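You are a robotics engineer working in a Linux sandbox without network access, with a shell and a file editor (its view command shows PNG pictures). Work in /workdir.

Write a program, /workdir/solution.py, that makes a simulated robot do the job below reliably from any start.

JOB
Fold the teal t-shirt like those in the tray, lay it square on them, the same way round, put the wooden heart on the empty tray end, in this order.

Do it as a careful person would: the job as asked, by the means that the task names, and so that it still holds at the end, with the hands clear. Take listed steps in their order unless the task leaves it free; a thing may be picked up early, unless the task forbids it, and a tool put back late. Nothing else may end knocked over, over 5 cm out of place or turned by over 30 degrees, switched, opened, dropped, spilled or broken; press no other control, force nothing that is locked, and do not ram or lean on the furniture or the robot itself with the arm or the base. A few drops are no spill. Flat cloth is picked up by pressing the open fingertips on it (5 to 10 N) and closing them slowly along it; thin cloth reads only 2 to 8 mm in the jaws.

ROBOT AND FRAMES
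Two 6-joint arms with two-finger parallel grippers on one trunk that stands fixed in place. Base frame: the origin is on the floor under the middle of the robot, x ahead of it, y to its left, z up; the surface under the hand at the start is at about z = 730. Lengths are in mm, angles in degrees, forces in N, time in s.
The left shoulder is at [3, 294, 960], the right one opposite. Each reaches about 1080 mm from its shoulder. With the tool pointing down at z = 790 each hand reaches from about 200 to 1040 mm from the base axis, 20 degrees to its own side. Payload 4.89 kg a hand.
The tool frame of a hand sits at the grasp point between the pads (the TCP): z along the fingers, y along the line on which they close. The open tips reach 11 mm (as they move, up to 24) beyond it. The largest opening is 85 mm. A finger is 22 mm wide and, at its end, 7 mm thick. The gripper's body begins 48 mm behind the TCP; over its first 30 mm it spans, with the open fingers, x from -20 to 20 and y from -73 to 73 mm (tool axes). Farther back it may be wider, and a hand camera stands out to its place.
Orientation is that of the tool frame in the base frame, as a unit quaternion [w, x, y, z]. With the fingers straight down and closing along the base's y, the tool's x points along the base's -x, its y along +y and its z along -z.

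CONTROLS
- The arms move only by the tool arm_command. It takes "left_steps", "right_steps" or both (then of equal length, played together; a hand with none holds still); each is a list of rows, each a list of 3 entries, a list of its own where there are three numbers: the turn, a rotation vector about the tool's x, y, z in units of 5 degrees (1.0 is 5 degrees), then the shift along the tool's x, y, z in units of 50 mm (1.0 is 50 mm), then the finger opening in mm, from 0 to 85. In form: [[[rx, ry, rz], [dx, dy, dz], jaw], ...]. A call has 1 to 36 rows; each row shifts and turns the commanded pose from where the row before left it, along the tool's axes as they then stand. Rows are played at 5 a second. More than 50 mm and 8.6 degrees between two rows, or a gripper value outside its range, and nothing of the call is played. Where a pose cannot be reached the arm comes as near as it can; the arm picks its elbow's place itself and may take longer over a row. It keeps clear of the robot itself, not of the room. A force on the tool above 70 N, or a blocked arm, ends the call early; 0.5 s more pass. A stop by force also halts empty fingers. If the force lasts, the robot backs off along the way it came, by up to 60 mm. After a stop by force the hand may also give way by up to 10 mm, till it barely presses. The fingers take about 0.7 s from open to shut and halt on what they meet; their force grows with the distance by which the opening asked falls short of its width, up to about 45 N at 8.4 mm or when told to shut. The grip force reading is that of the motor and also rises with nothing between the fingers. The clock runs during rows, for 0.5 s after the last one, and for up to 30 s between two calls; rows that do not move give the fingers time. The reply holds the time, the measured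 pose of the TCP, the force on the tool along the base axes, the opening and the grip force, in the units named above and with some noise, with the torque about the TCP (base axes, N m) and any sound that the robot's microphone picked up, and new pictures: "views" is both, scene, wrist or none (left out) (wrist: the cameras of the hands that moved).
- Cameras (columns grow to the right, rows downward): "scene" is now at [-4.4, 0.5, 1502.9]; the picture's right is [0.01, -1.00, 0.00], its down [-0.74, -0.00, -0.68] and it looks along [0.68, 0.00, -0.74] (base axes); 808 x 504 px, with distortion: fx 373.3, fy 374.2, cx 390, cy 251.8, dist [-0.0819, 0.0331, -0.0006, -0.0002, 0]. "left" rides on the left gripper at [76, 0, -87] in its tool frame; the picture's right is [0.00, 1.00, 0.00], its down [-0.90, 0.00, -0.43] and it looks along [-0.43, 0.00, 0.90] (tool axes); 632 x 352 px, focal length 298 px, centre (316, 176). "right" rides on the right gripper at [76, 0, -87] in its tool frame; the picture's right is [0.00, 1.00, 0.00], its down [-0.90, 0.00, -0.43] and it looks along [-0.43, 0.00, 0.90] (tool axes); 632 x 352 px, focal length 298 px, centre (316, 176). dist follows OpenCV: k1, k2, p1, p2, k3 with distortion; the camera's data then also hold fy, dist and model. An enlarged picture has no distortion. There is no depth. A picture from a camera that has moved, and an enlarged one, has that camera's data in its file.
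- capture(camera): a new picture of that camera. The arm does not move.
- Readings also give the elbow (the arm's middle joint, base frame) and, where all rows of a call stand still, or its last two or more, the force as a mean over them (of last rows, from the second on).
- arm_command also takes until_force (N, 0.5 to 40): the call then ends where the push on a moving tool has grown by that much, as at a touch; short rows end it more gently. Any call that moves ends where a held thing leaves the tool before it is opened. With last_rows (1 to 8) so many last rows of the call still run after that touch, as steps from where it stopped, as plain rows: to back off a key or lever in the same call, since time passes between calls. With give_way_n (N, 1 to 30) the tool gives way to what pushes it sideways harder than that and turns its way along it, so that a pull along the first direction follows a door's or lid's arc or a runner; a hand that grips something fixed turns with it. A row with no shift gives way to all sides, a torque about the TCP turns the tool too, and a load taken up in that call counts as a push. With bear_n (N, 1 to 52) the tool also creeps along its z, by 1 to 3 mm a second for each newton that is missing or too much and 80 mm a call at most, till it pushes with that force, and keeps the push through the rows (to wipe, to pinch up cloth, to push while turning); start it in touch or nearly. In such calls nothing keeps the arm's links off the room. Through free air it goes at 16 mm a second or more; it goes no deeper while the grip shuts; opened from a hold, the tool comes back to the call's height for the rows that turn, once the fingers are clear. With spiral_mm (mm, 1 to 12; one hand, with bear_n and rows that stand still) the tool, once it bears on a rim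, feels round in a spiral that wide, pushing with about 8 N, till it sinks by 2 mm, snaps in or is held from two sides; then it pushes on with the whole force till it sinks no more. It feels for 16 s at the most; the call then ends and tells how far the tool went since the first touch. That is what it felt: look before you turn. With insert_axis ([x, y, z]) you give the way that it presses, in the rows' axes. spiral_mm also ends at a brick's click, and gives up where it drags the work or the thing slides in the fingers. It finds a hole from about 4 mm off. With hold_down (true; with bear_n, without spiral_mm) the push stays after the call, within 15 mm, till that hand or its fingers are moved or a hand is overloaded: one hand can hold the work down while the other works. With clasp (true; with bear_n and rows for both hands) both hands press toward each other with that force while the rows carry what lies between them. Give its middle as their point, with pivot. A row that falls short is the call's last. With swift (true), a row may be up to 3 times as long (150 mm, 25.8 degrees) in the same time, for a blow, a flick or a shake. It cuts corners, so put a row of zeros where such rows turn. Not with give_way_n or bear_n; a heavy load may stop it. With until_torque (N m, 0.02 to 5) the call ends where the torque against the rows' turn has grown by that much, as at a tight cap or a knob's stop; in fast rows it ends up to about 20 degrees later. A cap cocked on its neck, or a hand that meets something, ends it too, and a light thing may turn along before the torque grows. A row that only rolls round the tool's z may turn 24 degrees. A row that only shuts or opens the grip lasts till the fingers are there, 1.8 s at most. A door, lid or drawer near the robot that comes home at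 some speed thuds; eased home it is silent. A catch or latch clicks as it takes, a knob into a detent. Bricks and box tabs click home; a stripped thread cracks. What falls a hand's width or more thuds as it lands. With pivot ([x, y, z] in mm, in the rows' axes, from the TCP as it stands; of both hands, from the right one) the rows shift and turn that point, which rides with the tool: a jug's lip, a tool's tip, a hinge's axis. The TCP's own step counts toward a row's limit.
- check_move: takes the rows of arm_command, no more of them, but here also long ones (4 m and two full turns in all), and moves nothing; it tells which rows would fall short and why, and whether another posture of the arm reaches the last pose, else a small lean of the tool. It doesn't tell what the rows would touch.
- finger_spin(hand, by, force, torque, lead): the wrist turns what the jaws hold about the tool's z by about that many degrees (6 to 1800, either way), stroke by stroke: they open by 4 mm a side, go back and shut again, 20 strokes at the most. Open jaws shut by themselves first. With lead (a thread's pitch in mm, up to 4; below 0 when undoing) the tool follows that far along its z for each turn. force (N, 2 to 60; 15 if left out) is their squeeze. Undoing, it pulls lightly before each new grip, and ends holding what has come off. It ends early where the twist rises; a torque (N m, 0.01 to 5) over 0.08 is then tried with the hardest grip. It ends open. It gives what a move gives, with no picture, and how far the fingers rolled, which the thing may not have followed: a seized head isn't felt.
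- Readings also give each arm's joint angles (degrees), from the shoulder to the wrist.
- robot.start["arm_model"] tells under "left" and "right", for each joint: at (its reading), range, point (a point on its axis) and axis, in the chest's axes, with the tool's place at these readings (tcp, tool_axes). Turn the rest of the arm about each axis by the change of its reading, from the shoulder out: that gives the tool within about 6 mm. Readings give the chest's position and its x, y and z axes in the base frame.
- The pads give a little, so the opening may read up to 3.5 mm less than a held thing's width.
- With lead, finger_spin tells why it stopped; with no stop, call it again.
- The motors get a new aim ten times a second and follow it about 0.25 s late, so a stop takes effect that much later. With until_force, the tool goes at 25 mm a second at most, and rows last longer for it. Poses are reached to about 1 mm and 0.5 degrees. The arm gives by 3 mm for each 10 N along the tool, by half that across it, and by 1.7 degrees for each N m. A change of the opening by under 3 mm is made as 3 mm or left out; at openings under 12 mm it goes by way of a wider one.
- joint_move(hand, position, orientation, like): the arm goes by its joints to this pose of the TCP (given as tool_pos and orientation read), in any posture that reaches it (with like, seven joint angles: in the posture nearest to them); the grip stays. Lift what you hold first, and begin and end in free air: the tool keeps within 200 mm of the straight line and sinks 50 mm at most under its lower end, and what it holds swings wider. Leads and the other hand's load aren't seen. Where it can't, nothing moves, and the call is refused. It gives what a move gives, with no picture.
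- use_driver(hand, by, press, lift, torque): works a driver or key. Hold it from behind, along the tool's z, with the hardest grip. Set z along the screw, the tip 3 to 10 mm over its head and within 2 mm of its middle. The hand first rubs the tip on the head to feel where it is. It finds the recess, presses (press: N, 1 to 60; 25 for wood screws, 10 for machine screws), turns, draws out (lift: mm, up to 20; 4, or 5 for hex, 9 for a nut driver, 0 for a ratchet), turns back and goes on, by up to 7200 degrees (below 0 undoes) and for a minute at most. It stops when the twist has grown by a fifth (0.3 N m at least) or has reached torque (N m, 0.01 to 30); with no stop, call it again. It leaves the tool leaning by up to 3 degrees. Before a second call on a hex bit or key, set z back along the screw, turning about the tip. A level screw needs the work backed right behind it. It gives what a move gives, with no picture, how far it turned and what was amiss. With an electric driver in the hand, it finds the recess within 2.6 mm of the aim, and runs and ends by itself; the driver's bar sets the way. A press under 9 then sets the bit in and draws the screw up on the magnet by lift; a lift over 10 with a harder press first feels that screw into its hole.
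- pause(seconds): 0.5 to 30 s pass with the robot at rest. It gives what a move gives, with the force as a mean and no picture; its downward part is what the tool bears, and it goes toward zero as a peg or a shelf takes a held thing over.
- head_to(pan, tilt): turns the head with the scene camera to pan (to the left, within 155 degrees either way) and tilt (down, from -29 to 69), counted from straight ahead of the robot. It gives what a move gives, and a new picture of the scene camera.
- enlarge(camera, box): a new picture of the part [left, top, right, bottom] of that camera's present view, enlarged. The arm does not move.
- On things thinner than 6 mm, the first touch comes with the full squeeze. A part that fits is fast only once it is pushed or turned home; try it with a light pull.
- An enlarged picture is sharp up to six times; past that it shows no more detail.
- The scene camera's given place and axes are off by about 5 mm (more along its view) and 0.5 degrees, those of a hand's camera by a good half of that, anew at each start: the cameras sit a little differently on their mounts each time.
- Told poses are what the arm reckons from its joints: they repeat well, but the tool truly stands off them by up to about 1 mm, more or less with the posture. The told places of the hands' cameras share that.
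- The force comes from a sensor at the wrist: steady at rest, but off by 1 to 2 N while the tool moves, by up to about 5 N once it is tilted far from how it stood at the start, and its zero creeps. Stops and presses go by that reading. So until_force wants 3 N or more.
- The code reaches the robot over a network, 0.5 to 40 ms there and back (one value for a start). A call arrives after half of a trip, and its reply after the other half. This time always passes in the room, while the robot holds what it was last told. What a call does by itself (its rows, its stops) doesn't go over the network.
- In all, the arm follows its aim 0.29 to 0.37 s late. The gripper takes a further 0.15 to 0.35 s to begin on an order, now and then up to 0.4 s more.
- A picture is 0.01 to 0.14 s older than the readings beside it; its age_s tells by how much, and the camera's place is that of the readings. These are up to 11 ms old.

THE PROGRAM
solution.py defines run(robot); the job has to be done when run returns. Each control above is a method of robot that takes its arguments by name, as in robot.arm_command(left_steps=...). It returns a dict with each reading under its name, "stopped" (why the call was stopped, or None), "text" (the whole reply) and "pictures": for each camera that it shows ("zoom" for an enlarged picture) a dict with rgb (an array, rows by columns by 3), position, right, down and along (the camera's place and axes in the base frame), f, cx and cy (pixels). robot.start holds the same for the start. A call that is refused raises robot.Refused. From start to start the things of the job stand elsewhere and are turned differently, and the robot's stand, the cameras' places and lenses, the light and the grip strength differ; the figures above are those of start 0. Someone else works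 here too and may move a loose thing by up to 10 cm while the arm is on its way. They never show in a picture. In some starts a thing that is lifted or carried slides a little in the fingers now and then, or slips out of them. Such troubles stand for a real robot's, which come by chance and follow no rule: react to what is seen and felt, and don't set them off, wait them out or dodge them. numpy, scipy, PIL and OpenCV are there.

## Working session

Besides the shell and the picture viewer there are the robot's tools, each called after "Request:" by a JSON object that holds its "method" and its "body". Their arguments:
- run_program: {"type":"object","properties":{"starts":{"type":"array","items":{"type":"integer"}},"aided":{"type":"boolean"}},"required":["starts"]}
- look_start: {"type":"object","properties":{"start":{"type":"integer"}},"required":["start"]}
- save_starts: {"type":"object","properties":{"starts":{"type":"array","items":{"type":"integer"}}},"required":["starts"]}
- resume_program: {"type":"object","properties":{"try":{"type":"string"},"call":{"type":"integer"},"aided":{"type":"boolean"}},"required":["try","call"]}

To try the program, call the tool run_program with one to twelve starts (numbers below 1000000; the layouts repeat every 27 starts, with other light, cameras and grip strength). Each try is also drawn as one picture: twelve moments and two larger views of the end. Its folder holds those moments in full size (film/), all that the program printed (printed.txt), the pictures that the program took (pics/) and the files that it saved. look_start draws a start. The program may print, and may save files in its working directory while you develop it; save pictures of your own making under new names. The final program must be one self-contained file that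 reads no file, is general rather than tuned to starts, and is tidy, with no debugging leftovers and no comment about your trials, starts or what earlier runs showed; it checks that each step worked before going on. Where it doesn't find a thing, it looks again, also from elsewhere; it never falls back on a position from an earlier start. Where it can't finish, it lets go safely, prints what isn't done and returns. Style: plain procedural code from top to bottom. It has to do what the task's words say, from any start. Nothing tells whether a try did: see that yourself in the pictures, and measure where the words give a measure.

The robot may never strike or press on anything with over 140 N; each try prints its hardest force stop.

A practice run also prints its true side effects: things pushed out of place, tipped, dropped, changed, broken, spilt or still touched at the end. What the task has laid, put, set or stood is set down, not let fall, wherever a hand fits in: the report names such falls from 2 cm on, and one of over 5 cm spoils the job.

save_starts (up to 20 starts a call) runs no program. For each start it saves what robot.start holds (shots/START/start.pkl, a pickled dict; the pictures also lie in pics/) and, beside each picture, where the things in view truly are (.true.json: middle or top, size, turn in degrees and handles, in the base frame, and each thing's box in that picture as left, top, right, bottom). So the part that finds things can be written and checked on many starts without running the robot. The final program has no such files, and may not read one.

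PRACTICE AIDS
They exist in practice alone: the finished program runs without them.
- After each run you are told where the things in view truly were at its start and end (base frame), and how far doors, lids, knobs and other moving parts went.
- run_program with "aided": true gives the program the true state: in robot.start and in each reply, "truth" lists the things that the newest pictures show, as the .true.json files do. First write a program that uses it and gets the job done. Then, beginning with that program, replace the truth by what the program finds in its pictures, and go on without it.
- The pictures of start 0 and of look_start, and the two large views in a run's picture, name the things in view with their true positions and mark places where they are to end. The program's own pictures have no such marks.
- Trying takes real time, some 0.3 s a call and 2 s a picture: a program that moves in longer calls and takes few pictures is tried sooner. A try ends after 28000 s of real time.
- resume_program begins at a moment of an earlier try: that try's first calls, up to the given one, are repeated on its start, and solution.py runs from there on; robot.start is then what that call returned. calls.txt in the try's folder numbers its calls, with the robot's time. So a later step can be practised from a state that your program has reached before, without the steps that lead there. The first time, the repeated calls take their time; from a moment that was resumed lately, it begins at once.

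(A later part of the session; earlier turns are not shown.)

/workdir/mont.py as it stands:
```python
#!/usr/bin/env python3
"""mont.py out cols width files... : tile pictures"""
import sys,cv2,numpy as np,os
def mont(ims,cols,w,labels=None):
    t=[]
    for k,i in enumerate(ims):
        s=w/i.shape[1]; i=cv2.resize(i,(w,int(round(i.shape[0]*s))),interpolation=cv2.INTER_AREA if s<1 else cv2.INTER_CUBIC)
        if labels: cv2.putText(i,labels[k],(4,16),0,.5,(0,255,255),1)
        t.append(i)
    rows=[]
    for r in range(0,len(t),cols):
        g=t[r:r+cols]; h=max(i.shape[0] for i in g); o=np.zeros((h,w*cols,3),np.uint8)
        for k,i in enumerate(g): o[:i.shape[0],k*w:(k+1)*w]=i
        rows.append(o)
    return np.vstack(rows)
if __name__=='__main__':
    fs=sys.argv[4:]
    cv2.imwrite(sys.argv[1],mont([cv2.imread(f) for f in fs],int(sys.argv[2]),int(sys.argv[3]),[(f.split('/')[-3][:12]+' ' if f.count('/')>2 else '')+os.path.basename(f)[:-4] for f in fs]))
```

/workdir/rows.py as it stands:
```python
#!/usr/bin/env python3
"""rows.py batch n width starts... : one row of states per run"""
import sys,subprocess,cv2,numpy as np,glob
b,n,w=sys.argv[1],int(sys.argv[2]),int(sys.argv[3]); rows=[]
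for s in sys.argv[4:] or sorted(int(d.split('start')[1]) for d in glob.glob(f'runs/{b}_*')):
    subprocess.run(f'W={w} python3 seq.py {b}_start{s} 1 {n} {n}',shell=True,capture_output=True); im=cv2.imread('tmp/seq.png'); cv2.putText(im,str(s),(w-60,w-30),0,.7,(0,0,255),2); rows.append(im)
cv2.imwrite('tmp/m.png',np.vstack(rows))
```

View /workdir/tmp/m.png

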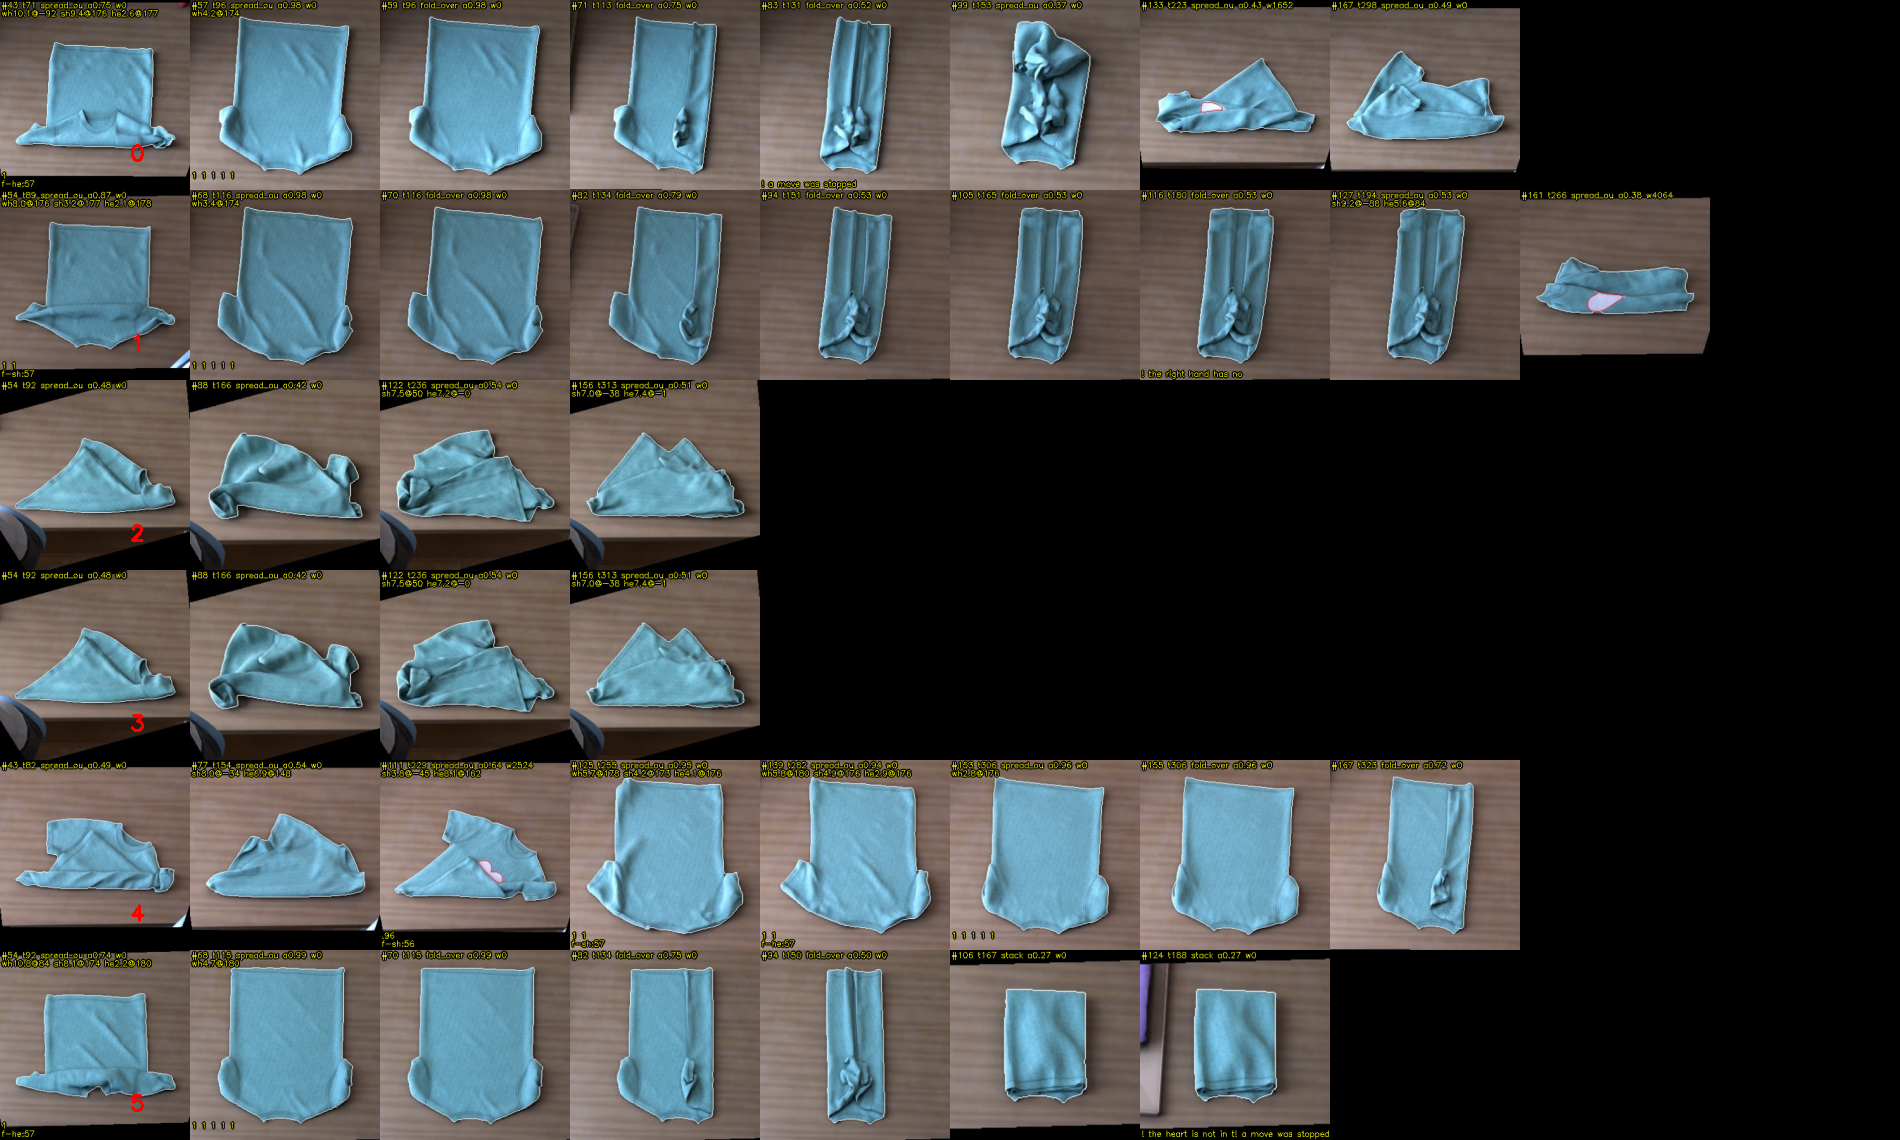

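```bash
cd /workdir; python3 rows.py 015 8 220 7 9 10 12 13 21; cat seq.py; ls runs/015_start2 runs/015_start2/pics | head -60
```

```text
#!/usr/bin/env python3
"""seq.py run first count : montage of the shirt's states with decisions"""
import sys,re,cv2,glob,os
from mont import mont
d=sys.argv[1]; a=int(sys.argv[2]); n=int(sys.argv[3]); cols=int(sys.argv[4]) if len(sys.argv)>4 else 6
L=open(f'runs/{d}/log.txt').read().split('\n'); items=[]; call=0;t=0
for l in L:
    m=re.match(r'#(\d+) .* t=(\d+)',l)
    if m: call=int(m.group(1)); t=m.group(2)
    if l.startswith('  SEE'):
        w=l.split(); items.append(dict(f=f'runs/{d}/v{call:03d}_{w[1]}.jpg',who=w[1],t=[f'#{call} t{t} {w[1][:9]} a{w[3]} w{w[5]}','','','']))
    elif items and l.startswith('  MATCH'):
        w=l.split(); items[-1]['t'][1]+=f'{w[2][:2]}{w[3]}@{w[-1]} '
    elif items and l.startswith('   cov'): items[-1]['t'][2]+=l.split()[-1].replace('0.','.').replace('1.00','1')+' '
    elif items and l.startswith('  PLAN'):
        w=l.split(); items[-1]['t'][3]+=f'{w[1][5]}-{w[2][:2]}:{w[-1]} '
    elif items and re.match('Spreading|Trying',l): items[-1]['t'][3]+='!'+l.split(':')[1][:22]
items=[i for i in items if i['who']!='unravel' or os.environ.get('U')][a:a+n]; ims=[]
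for i in items:
    im=cv2.resize(cv2.imread(i['f']),(300,300))
    for k,s in enumerate(i['t']):
        y=12+13*k if k<2 else 255+13*k
        cv2.putText(im,s,(2,y),0,.42,(0,0,0),3); cv2.putText(im,s,(2,y),0,.42,(0,255,255),1)
    ims.append(im)
cv2.imwrite('tmp/seq.png',mont(ims,cols,int(os.environ.get('W',300)))); print(len(ims))
runs/015_start2:
calls.txt
film
film.png
log.txt
pics
printed.txt
solution.py
v005_tray.jpg
v020_spread_out.jpg
v022_off.jpg
v028_unravel.jpg
v030_off.jpg
v040_unravel.jpg
v042_off.jpg
v054_spread_out.jpg
v056_off.jpg
v066_unravel.jpg
v068_off.jpg
v074_unravel.jpg
v076_off.jpg
v088_spread_out.jpg
v090_off.jpg
v100_unravel.jpg
v102_off.jpg
v108_unravel.jpg
v110_off.jpg
v122_spread_out.jpg
v124_off.jpg
v134_unravel.jpg
v136_off.jpg
v142_unravel.jpg
v144_off.jpg
v156_spread_out.jpg
v158_off.jpg

runs/015_start2/pics:
000_left.json
000_left.png
000_right.json
000_right.png
000_scene.json
000_scene.png
002_scene.json
002_scene.png
003_scene.json
003_scene.png
004_scene.json
004_scene.png
005_scene.json
005_scene.png
006_scene.json
006_scene.png
007_scene.json
007_scene.png
008_scene.json
008_scene.png
010_right.json
010_right.png
021_scene.json
```

View /workdir/tmp/m.png

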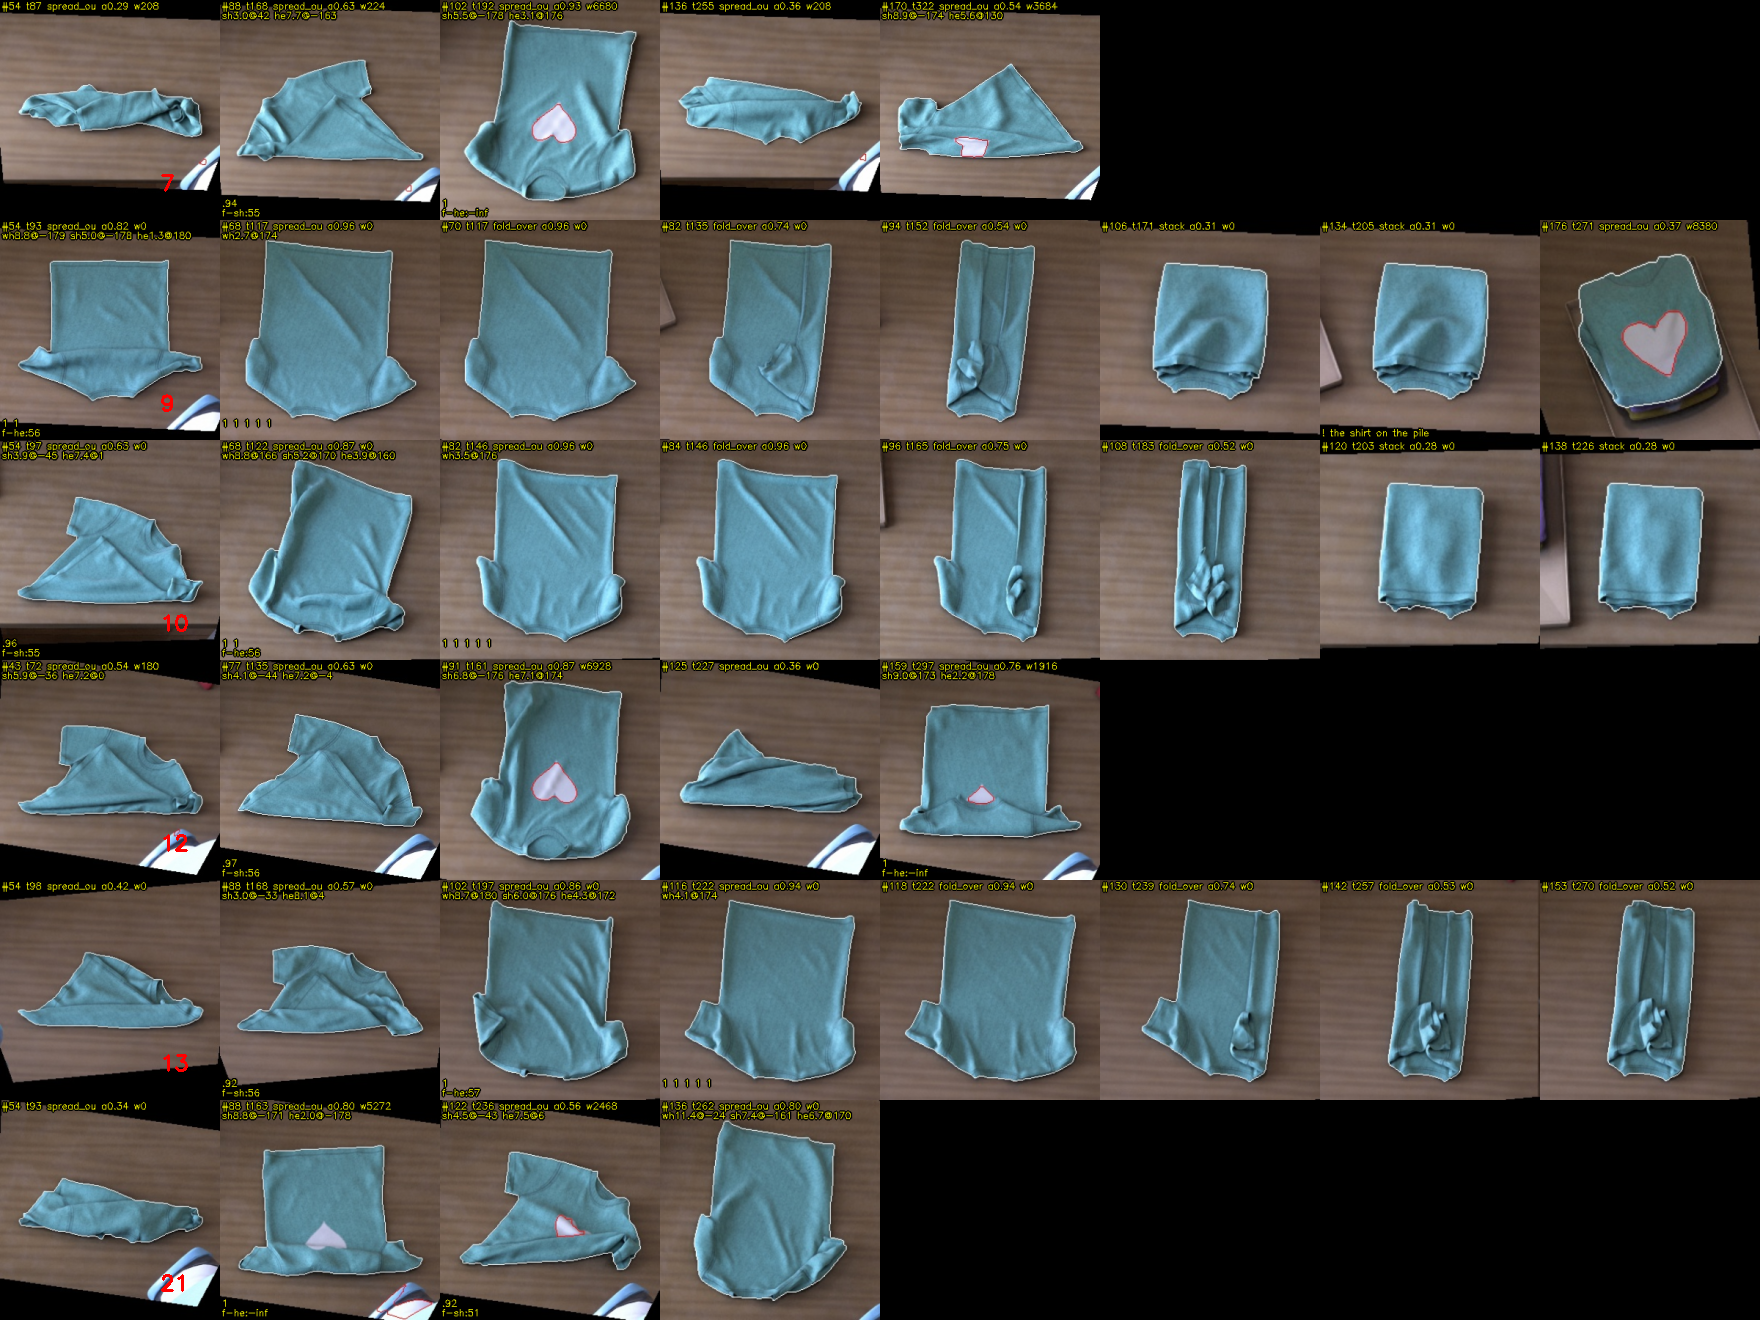

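```bash
cd /workdir; for s in 5 9 10 20; do echo == $s; ls runs/015_start$s | grep -E 'lefthand|stack|fold_over' | tr '\n' ' '; grep -E 'RECT' runs/015_start$s/log.txt; done
```

```text
== 5
v070_fold_over.jpg v082_fold_over.jpg v094_fold_over.jpg v106_stack.jpg v109_lefthand.jpg v119_lefthand.jpg v121_lefthand.jpg v124_stack.jpg v137_lefthand.jpg v189_lefthand.jpg v199_lefthand.jpg v209_lefthand.jpg   RECT [795. 422.] 0.1 211 x 183 beyond [5. 8.]
  RECT [606. -56.] -179.0 440 x 165 beyond [ 2. 10.]
  RECT [496. -60.] 180.0 226 x 170 beyond [ 1. 11.]
  RECT [794. 421.] 0.9 212 x 183 beyond [7. 9.]
  RECT [584. 205.] -2.5 207 x 173 beyond [5. 7.]
  RECT [496. -60.] 180.0 226 x 170 beyond [ 1. 11.]
  RECT [580. 208.] -1.5 215 x 171 beyond [6. 9.]
== 9
v070_fold_over.jpg v082_fold_over.jpg v094_fold_over.jpg v106_stack.jpg v109_lefthand.jpg v119_lefthand.jpg v129_lefthand.jpg v131_lefthand.jpg v134_stack.jpg v147_lefthand.jpg v153_lefthand.jpg v163_lefthand.jpg v173_lefthand.jpg   RECT [785. 383.] 22.8 212 x 172 beyond [4. 7.]
  RECT [602. -81.] 173.5 429 x 182 beyond [4. 9.]
  RECT [498. -70.] 173.5 227 x 198 beyond [ 4. 10.]
  RECT [785. 384.] 23.5 212 x 173 beyond [4. 7.]
  RECT [582. 274.] 21.7 206 x 173 beyond [6. 8.]
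  RECT [498. -71.] 176.5 227 x 198 beyond [ 4. 12.]
  RECT [584. 275.] 19.7 228 x 213 beyond [13.  6.]
== 10
v084_fold_over.jpg v096_fold_over.jpg v108_fold_over.jpg v120_stack.jpg v123_lefthand.jpg v133_lefthand.jpg v135_lefthand.jpg v138_stack.jpg v152_lefthand.jpg v168_lefthand.jpg v178_lefthand.jpg   RECT [971. 425.] 5.6 222 x 184 beyond [3. 7.]
  RECT [683. -38.] 176.5 442 x 169 beyond [ 3. 14.]
  RECT [571. -33.] 175.5 226 x 177 beyond [ 2. 13.]
  RECT [971. 425.] 7.9 222 x 185 beyond [6. 9.]
  RECT [642. 242.] 5.0 206 x 173 beyond [6. 8.]
  RECT [571. -32.] 173.5 226 x 178 beyond [ 4. 11.]
  RECT [643. 250.] 0.0 223 x 196 beyond [12. 13.]
== 20
v070_fold_over.jpg v082_fold_over.jpg v094_fold_over.jpg v106_stack.jpg v109_lefthand.jpg v119_lefthand.jpg v121_lefthand.jpg v124_stack.jpg v137_lefthand.jpg v153_lefthand.jpg v163_lefthand.jpg v173_lefthand.jpg v183_lefthand.jpg   RECT [823. 433.] -5.0 211 x 186 beyond [6. 6.]
  RECT [570. -42.] 176.0 430 x 163 beyond [ 4. 10.]
  RECT [464. -35.] 173.0 224 x 169 beyond [6. 9.]
  RECT [823. 433.] -4.9 211 x 186 beyond [5. 6.]
  RECT [580. 247.] -6.6 208 x 173 beyond [6. 8.]
  RECT [464. -35.] 173.0 224 x 169 beyond [5. 9.]
  RECT [588. 251.] -6.6 225 x 174 beyond [ 6. 12.]
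```

```bash
cd /workdir; cat mont.py; python3 mont.py tmp/m.png 4 420 runs/015_start5/v094_fold_over.jpg runs/015_start9/v094_fold_over.jpg runs/015_start10/v108_fold_over.jpg runs/015_start20/v094_fold_over.jpg runs/015_start5/v124_stack.jpg runs/015_start9/v134_stack.jpg runs/015_start10/v138_stack.jpg runs/015_start20/v124_stack.jpg runs/015_start5/v137_lefthand.jpg runs/015_start9/v147_lefthand.jpg runs/015_start10/v152_lefthand.jpg runs/015_start20/v137_lefthand.jpg; sed -n '/^#138/,/^#153/p' runs/015_start10/log.txt
```

```text
#!/usr/bin/env python3
"""mont.py out cols width files... : tile pictures"""
import sys,cv2,numpy as np,os
def mont(ims,cols,w,labels=None):
    t=[]
    for k,i in enumerate(ims):
        s=w/i.shape[1]; i=cv2.resize(i,(w,int(round(i.shape[0]*s))),interpolation=cv2.INTER_AREA if s<1 else cv2.INTER_CUBIC)
        if labels: cv2.putText(i,labels[k],(4,16),0,.5,(0,255,255),1)
        t.append(i)
    rows=[]
    for r in range(0,len(t),cols):
        g=t[r:r+cols]; h=max(i.shape[0] for i in g); o=np.zeros((h,w*cols,3),np.uint8)
        for k,i in enumerate(g): o[:i.shape[0],k*w:(k+1)*w]=i
        rows.append(o)
    return np.vstack(rows)
if __name__=='__main__':
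    fs=sys.argv[4:]
    cv2.imwrite(sys.argv[1],mont([cv2.imread(f) for f in fs],int(sys.argv[2]),int(sys.argv[3]),[(f.split('/')[-3][:12]+' ' if f.count('/')>2 else '')+os.path.basename(f)[:-4] for f in fs]))
#138 see_shirt<_<<lambda> t=226 enlarge 
  SEE stack area 0.28 white 0 [565. -33.]
  RECT [571. -32.] 173.5 226 x 178 beyond [ 4. 11.]
#139 go<travel<pinch t=228 |l [682.  29. 881.] F[ 1.  0. -0.] w50.0 |r [ 667. -115.  887.] F[-0.  0. -0.] w50.4  
     ["left joints allow a turn about the tool's z of: [270.0, -70.0]", "right joints allow a turn about the tool's z of: [250.0, -90.0]"]
#140 pinch<stack<fold_and_stack t=228 capture 
  OFFSET [679.  17.] [-24.   4.] 0.008
#141 pinch<stack<fold_and_stack t=228 capture 
  OFFSET [ 665. -105.] [-22.   2.] 0.007
#142 go<pinch<stack t=230 |l [660.  30. 773.] F[0. 1. 0.] w50.0 |r [ 646. -113.  773.] F[0. 0. 0.] w50.4  
     ["left joints allow a turn about the tool's z of: [270.0, -70.0]", "right joints allow a turn about the tool's z of: [250.0, -90.0]"]
#143 pinch<stack<fold_and_stack t=232 |l [635.  29. 765.] F[2. 0. 2.] w4.3 |r [ 622. -106.  764.] F[ 1. -1.  4.] w5.9  
     ["left joints allow a turn about the tool's z of: [270.0, -70.0]", "right joints allow a turn about the tool's z of: [250.0, -100.0]"]
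#144 go<carry<stack t=235 |l [ 525.   46. 1043.] F[-0. -0. -1.] w4.3 |r [ 506.  -98. 1042.] F[-0. -0. -1.] w5.9  
     ["left joints allow a turn about the tool's z of: [270.0, -70.0]", "right joints allow a turn about the tool's z of: [240.0, -100.0]"]
#145 go<carry<stack t=239 |l [ 735.  321. 1043.] F[0. 0. 0.] w4.3 |r [ 746.  179. 1044.] F[-0.  0. -1.] w5.9  
     ["left joints allow a turn about the tool's z of: [250.0, -90.0]", "right joints allow a turn about the tool's z of: [240.0, -110.0]"]
#146 go<carry<stack t=244 |l [534. 301. 811.] F[-0.  0.  4.] w4.0 |r [544. 161. 808.] F[-1. -3.  0.] w5.6  
     ["left joints allow a turn about the tool's z of: [260.0, -80.0]", "right joints allow a turn about the tool's z of: [230.0, -120.0]"]
#147 set_jaws<release<stack t=245 |l [534. 301. 810.] F[-1.  1.  2.] w30.1 |r [543. 161. 809.] F[-1. -3.  0.] w30.4  
     ["left joints allow a turn about the tool's z of: [260.0, -80.0]", "right joints allow a turn about the tool's z of: [230.0, -120.0]"]
#148 go<release<stack t=247 |l [508. 317. 856.] F[-0.  1.  1.] w30.1 |r [513. 138. 847.] F[-2. -3. -1.] w30.4  
     ["left joints allow a turn about the tool's z of: [250.0, -90.0]", "right joints allow a turn about the tool's z of: [230.0, -120.0]"]
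#149 go<park<release t=248 |r [513. 137. 877.] F[-1. -3. -2.] w30.4  
     ["right joints allow a turn about the tool's z of: [230.0, -120.0]"]
#150 go<travel<park t=250 |l [ 331.  501. 1074.] F[ 0.  0. -1.] w30.1 |r [ 330. -500. 1073.] F[ 0.  0. -0.] w30.4  
     ["left joints allow a turn about the tool's z of: [130.0, -220.0]", "right joints allow a turn about the tool's z of: [220.0, -130.0]"]
#151 go<travel<view_from_left_hand t=252 |l [ 541.  248. 1170.] F[-0.  1. -0.] w85.1  
     ["left joints allow a turn about the tool's z of: [180.0, -170.0]"]
#152 view_from_left_hand<_<<lambda> t=252 capture 
#153 go<travel<park t=254 |l [ 330.  500. 1074.] F[-0.  0.  0.] w85.1  
```

View /workdir/tmp/m.png

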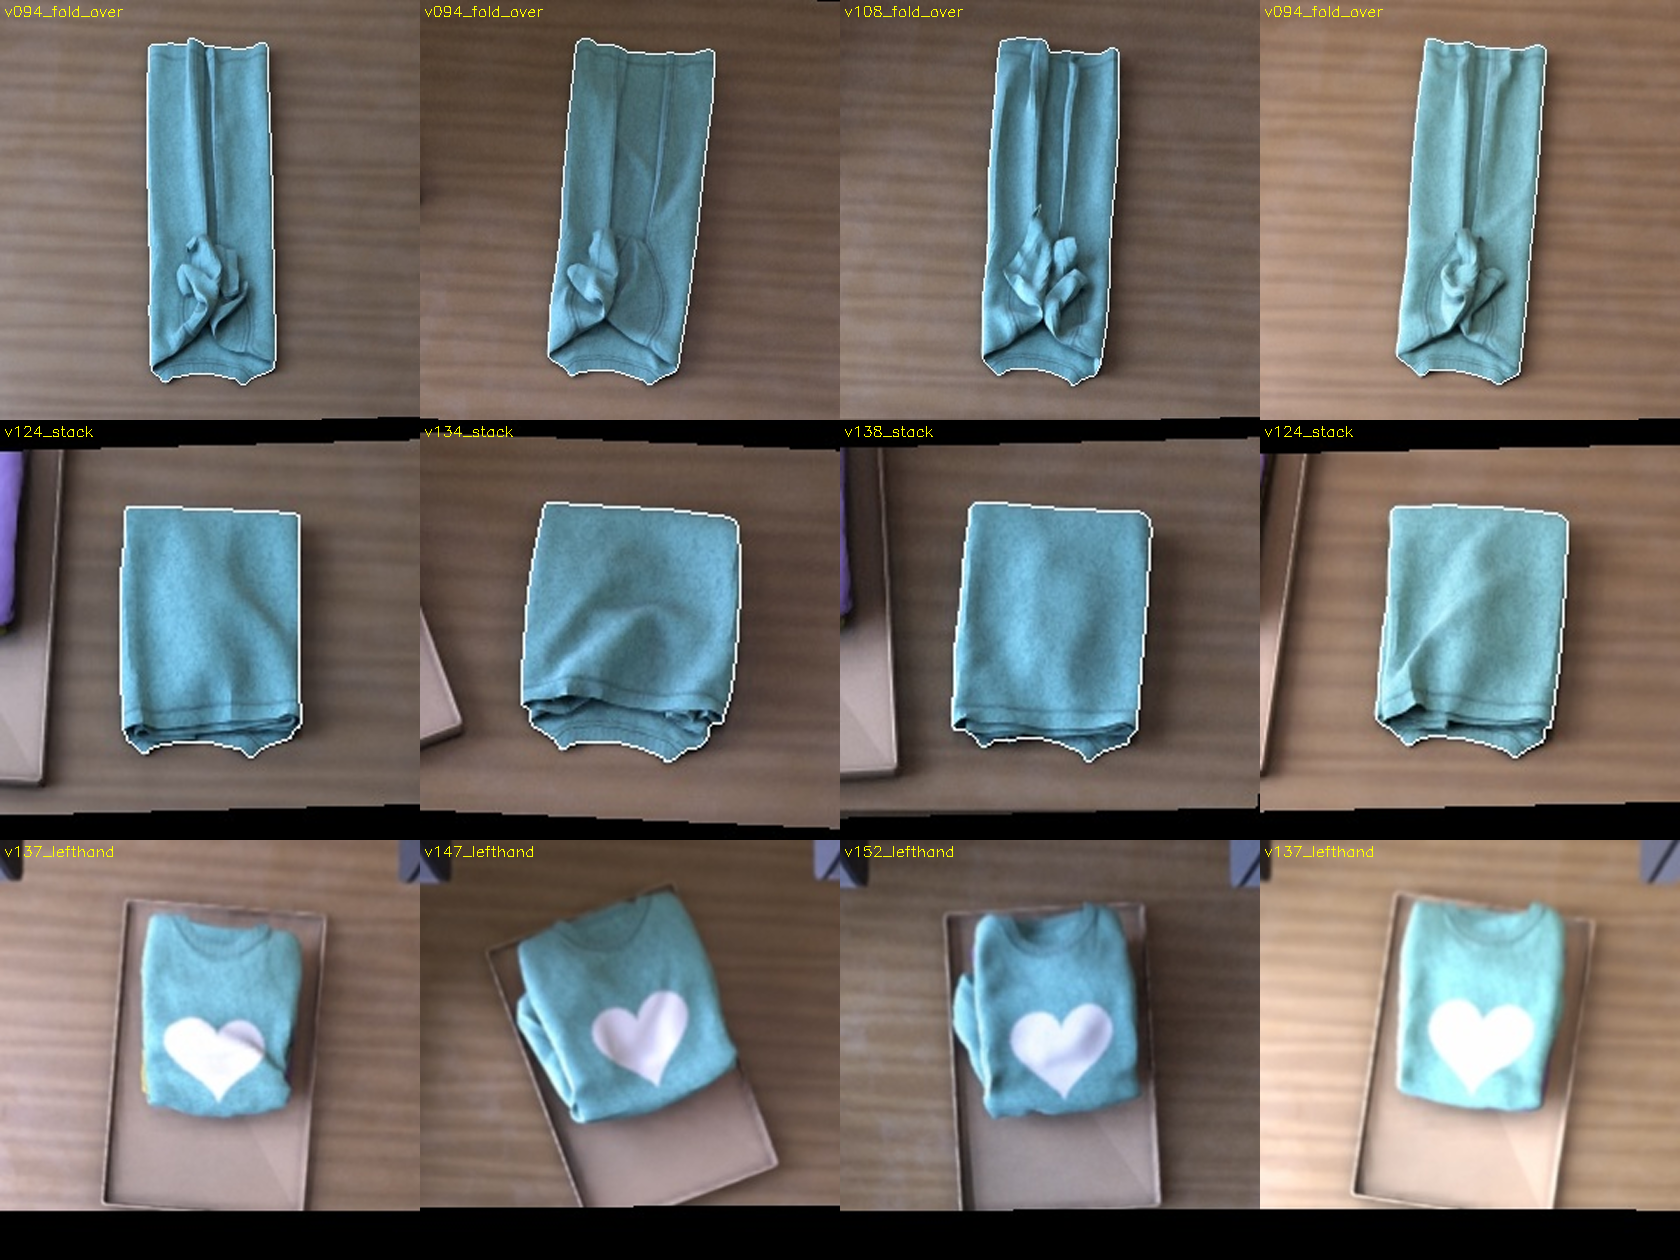

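```bash
cd /workdir; ls runs/015_start10/film runs/015_start9/film; ls runs/015_start10/pics | tail -22 | grep png;  ls runs/015_start9/pics | tail -26 | grep png
```

```text
runs/015_start10/film:
00_0s.png
01_5s.png
02_25s.png
03_47s.png
04_69s.png
05_97s.png
06_130s.png
07_155s.png
08_183s.png
09_203s.png
10_269s.png
11_302s.png

runs/015_start9/film:
00_0s.png
01_4s.png
02_22s.png
03_51s.png
04_76s.png
05_112s.png
06_133s.png
07_171s.png
08_203s.png
09_245s.png
10_313s.png
11_333s.png
158_left.png
160_scene.png
161_zoom.png
163_left.png
164_right.png
177_left.png
179_scene.png
181_right.png
192_scene.png
194_left.png
205_left.png
170_left.png
176_left.png
187_left.png
198_left.png
200_scene.png
201_zoom.png
203_left.png
214_scene.png
215_zoom.png
217_left.png
223_scene.png
224_zoom.png
226_right.png
```

```bash
cd /workdir; python3 - <<'E'
import cv2,numpy as np
from mont import mont
a=cv2.imread('runs/015_start10/pics/177_left.png'); b=cv2.imread('runs/015_start9/pics/201_zoom.png'); c=cv2.imread('runs/015_start9/pics/203_left.png'); d=cv2.imread('runs/015_start10/film/11_302s.png'); print(d.shape)
cv2.imwrite('tmp/m.png',mont([a[20:220,200:460],b,c,d],2,800))
E
```

```text
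(400, 640, 3)
```

View /workdir/tmp/m.png

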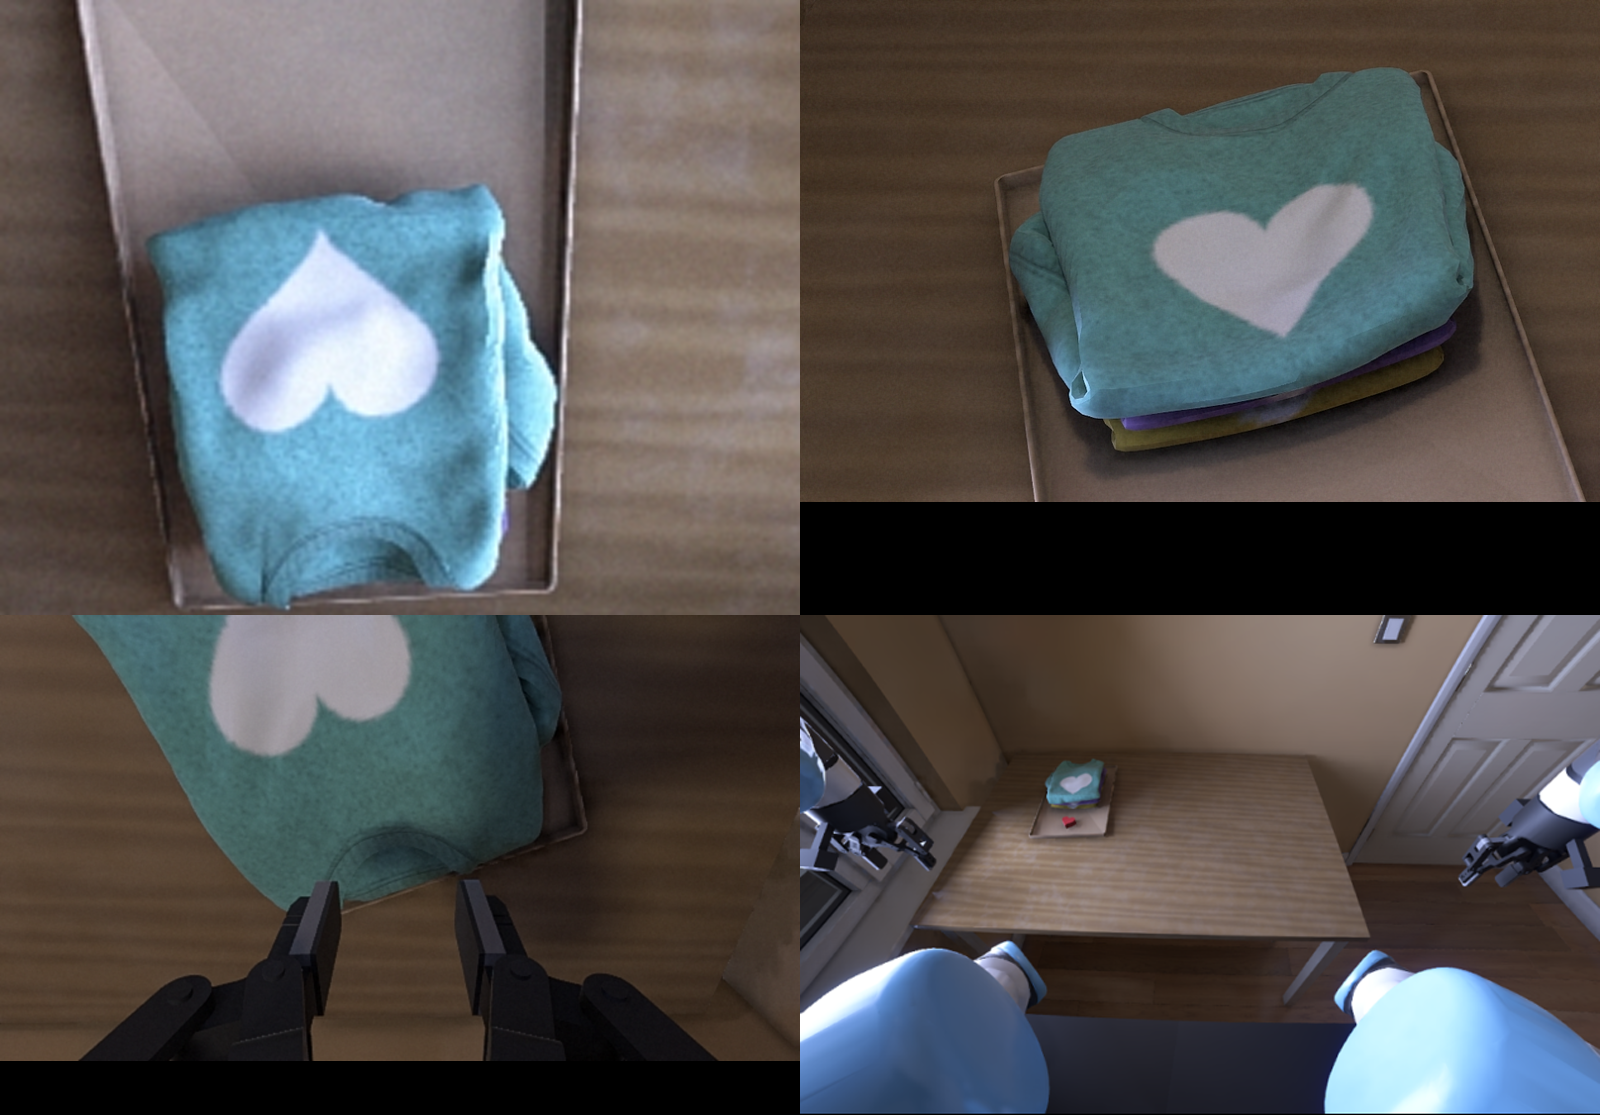

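```bash
cd /workdir; for r in 017 018 019 020 021 022; do d=$(ls -d runs/${r}_*); grep -E 'VARIANT|RECT|OFFSET' $d/log.txt | cut -c1-110; done; python3 mont.py tmp/m.png 6 300 $(for r in 017 018 019 020 021 022; do ls runs/${r}_*/v*_up.png; done) $(for r in 017 018 019 020 021 022; do ls runs/${r}_*/v*_exp.jpg | tail -1; done); sed -n '/^#94/,/^#106/p' runs/015_start5/log.txt | grep -v joints;  grep -v joints runs/020*/log.txt
```

```text
VARIANT 0 {'bite': 28, 'op': 40, 'n': 8, 'rows': 4, 'stay': 1, 'dip': 0}
  RECT [590. -78.] 173.0 436 x 178 beyond [ 4. 11.]
  OFFSET [809. -38.] [-18.  12.] 0.019
  OFFSET [ 791. -162.] [-6. 12.] 0.019
  RECT [477. -66.] 175.0 223 x 179 beyond [ 4. 13.]
VARIANT 1 {'bite': 42, 'op': 56, 'n': 8, 'rows': 8, 'stay': 1, 'dip': 0}
  RECT [590. -78.] 173.0 436 x 178 beyond [ 4. 11.]
  OFFSET [803. -37.] [-18.  10.] 0.023
  OFFSET [ 785. -162.] [-8. 12.] 0.019
  RECT [469. -63.] 174.0 224 x 178 beyond [ 2. 13.]
VARIANT 2 {'bite': 42, 'op': 56, 'n': 12, 'rows': 8, 'stay': 1, 'dip': 7}
  RECT [590. -78.] 173.0 436 x 178 beyond [ 4. 11.]
  OFFSET [803. -37.] [-18.  10.] 0.023
  OFFSET [ 785. -162.] [-8. 12.] 0.017
  RECT [465. -63.] 175.0 228 x 176 beyond [ 5. 11.]
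VARIANT 3 {'bite': 28, 'op': 46, 'n': 8, 'rows': 8, 'stay': 0, 'dip': 0}
  RECT [590. -78.] 173.0 436 x 178 beyond [ 4. 11.]
  OFFSET [791. -36.] [-18.  10.] 0.023
  OFFSET [ 773. -160.] [-8. 12.] 0.019
  RECT [461. -62.] 175.0 239 x 178 beyond [ 4. 11.]
VARIANT 4 {'bite': 22, 'op': 56, 'n': 10, 'rows': 8, 'stay': 0, 'dip': 0}
  RECT [590. -78.] 173.0 436 x 178 beyond [ 4. 11.]
  OFFSET [797. -37.] [-18.  10.] 0.023
  OFFSET [ 779. -161.] [-8. 12.] 0.017
  RECT [466. -59.] 171.0 239 x 178 beyond [ 3. 14.]
VARIANT 5 {'bite': 28, 'op': 40, 'n': 14, 'rows': 8, 'stay': 1, 'dip': 0}
  RECT [590. -78.] 173.0 436 x 178 beyond [ 4. 11.]
  OFFSET [809. -38.] [-18.  12.] 0.022
  OFFSET [ 791. -162.] [-6. 12.] 0.018
  RECT [477. -65.] 174.0 222 x 176 beyond [ 4. 10.]
#94 see_shirt<_<<lambda> t=150 enlarge 
  SEE fold_over area 0.50 white 0 [605. -57.]
  RECT [606. -56.] -179.0 440 x 165 beyond [ 2. 10.]
#95 go<travel<pinch t=152 |l [822.  14. 886.] F[ 0. -1. -0.] w39.6 |r [ 816. -118.  883.] F[ 0.  1. -1.] w40.4  
#96 pinch<fold_over<fold t=152 capture 
  OFFSET [818.   3.] [-8.  4.] 0.017
#97 pinch<fold_over<fold t=152 capture 
  OFFSET [ 816. -107.] [-6. -4.] 0.022
#98 go<pinch<fold_over t=154 |l [814.  16. 768.] F[ 0. -0.  0.] w39.6 |r [ 815. -121.  768.] F[-2.  1. -1.] w40.4  
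#99 pinch<fold_over<fold t=156 |l [795.  10. 758.] F[2. 0. 8.] w1.6 |r [ 797. -115.  760.] F[ 2. -1.  9.] w2.8  
#100 go<carry<fold_over t=161 |l [385.   9. 774.] F[-0. -0. -0.] w1.6 |r [ 392. -122.  777.] F[0. 0. 1.] w2.4  
#101 set_jaws<release<fold_over t=163 |l [384.   9. 774.] F[-0. -0. -0.] w25.6 |r [ 392. -122.  776.] F[-0.  0.  0.] w25.6  
#102 go<release<fold_over t=164 |l [353.  30. 814.] F[-0. -1. -2.] w25.6 |r [ 373. -133.  827.] F[ 0. -0.  0.] w25.6  
#103 go<park<release t=165 |l [353.  30. 878.] F[-0. -0. -1.] w25.6 |r [ 373. -133.  883.] F[-0. -0.  0.] w25.6  
#104 go<travel<park t=167 |l [ 331.  500. 1073.] F[ 1. -0. -0.] w25.6 |r [ 331. -499. 1073.] F[0. 0. 0.] w25.6  
#105 search<see_shirt<_ t=167 capture 
#106 see_shirt<_<<lambda> t=167 enlarge 
VARIANT 3 {'bite': 28, 'op': 46, 'n': 8, 'rows': 8, 'stay': 0, 'dip': 0}
#1 search<see_shirt<_ t=151 capture 
#2 see_shirt<_<<lambda> t=151 enlarge 
  SEE exp area 0.53 white 0 [590. -78.]
  RECT [590. -78.] 173.0 436 x 178 beyond [ 4. 11.]
#3 go<travel<_run t=154 |l [792. -29. 884.] F[ 0. -1. -1.] w46.2 |r [ 772. -166.  884.] F[-0. -0.  0.] w45.5  
#4 _run<run<g t=154 capture 
  OFFSET [791. -36.] [-18.  10.] 0.023
#5 _run<run<g t=154 capture 
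  OFFSET [ 773. -160.] [-8. 12.] 0.019
#6 go<_run<run t=156 |l [776. -20. 768.] F[ 0. -1. -1.] w46.2 |r [ 766. -152.  768.] F[-1. -1.  1.] w45.5  
#7 _run<run<g t=157 |l [776. -22. 760.] F[-0. -1. -0.] w46.2 |r [ 766. -151.  764.] F[-1. -1.  1.] w45.5  
#8 _run<run<g t=167 |l [776. -24. 759.] F[-1. -2.  9.] w8.1 |r [ 766. -149.  758.] F[-2. -1.  8.] w7.0  
#9 go<_run<run t=169 |l [671.  -8. 900.] F[ 0. -1. -1.] w7.8 |r [ 660. -144.  900.] F[1. 1. 1.] w6.7  
#10 snap<_run<run t=169 capture 
#11 snap<_run<run t=169 enlarge 
truth None
#12 go<_run<run t=173 |l [372.  26. 778.] F[ 1. -0. -1.] w7.8 |r [ 369. -107.  780.] F[1. 2. 2.] w6.7  
#13 set_jaws<release<_run t=175 |l [372.  26. 778.] F[ 1.  0. -1.] w26.3 |r [ 369. -107.  780.] F[1. 1. 2.] w25.5  
#14 go<release<_run t=176 |l [343.  46. 820.] F[ 0. -0. -2.] w26.3 |r [ 344. -110.  830.] F[1. 0. 1.] w25.5  
#15 go<park<release t=177 |l [344.  45. 880.] F[ 0.  1. -1.] w26.3 |r [ 345. -110.  881.] F[1. 1. 1.] w25.5  
#16 go<travel<park t=179 |l [ 328.  499. 1073.] F[-0.  0. -1.] w26.3 |r [ 332. -499. 1075.] F[-0.  0.  0.] w25.5  
#17 search<see_shirt<_ t=179 capture 
#18 see_shirt<_<<lambda> t=179 enlarge 
  SEE exp area 0.29 white 244 [460. -65.]
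  RECT [461. -62.] 175.0 239 x 178 beyond [ 4. 11.]
real 89.85224294662476
```

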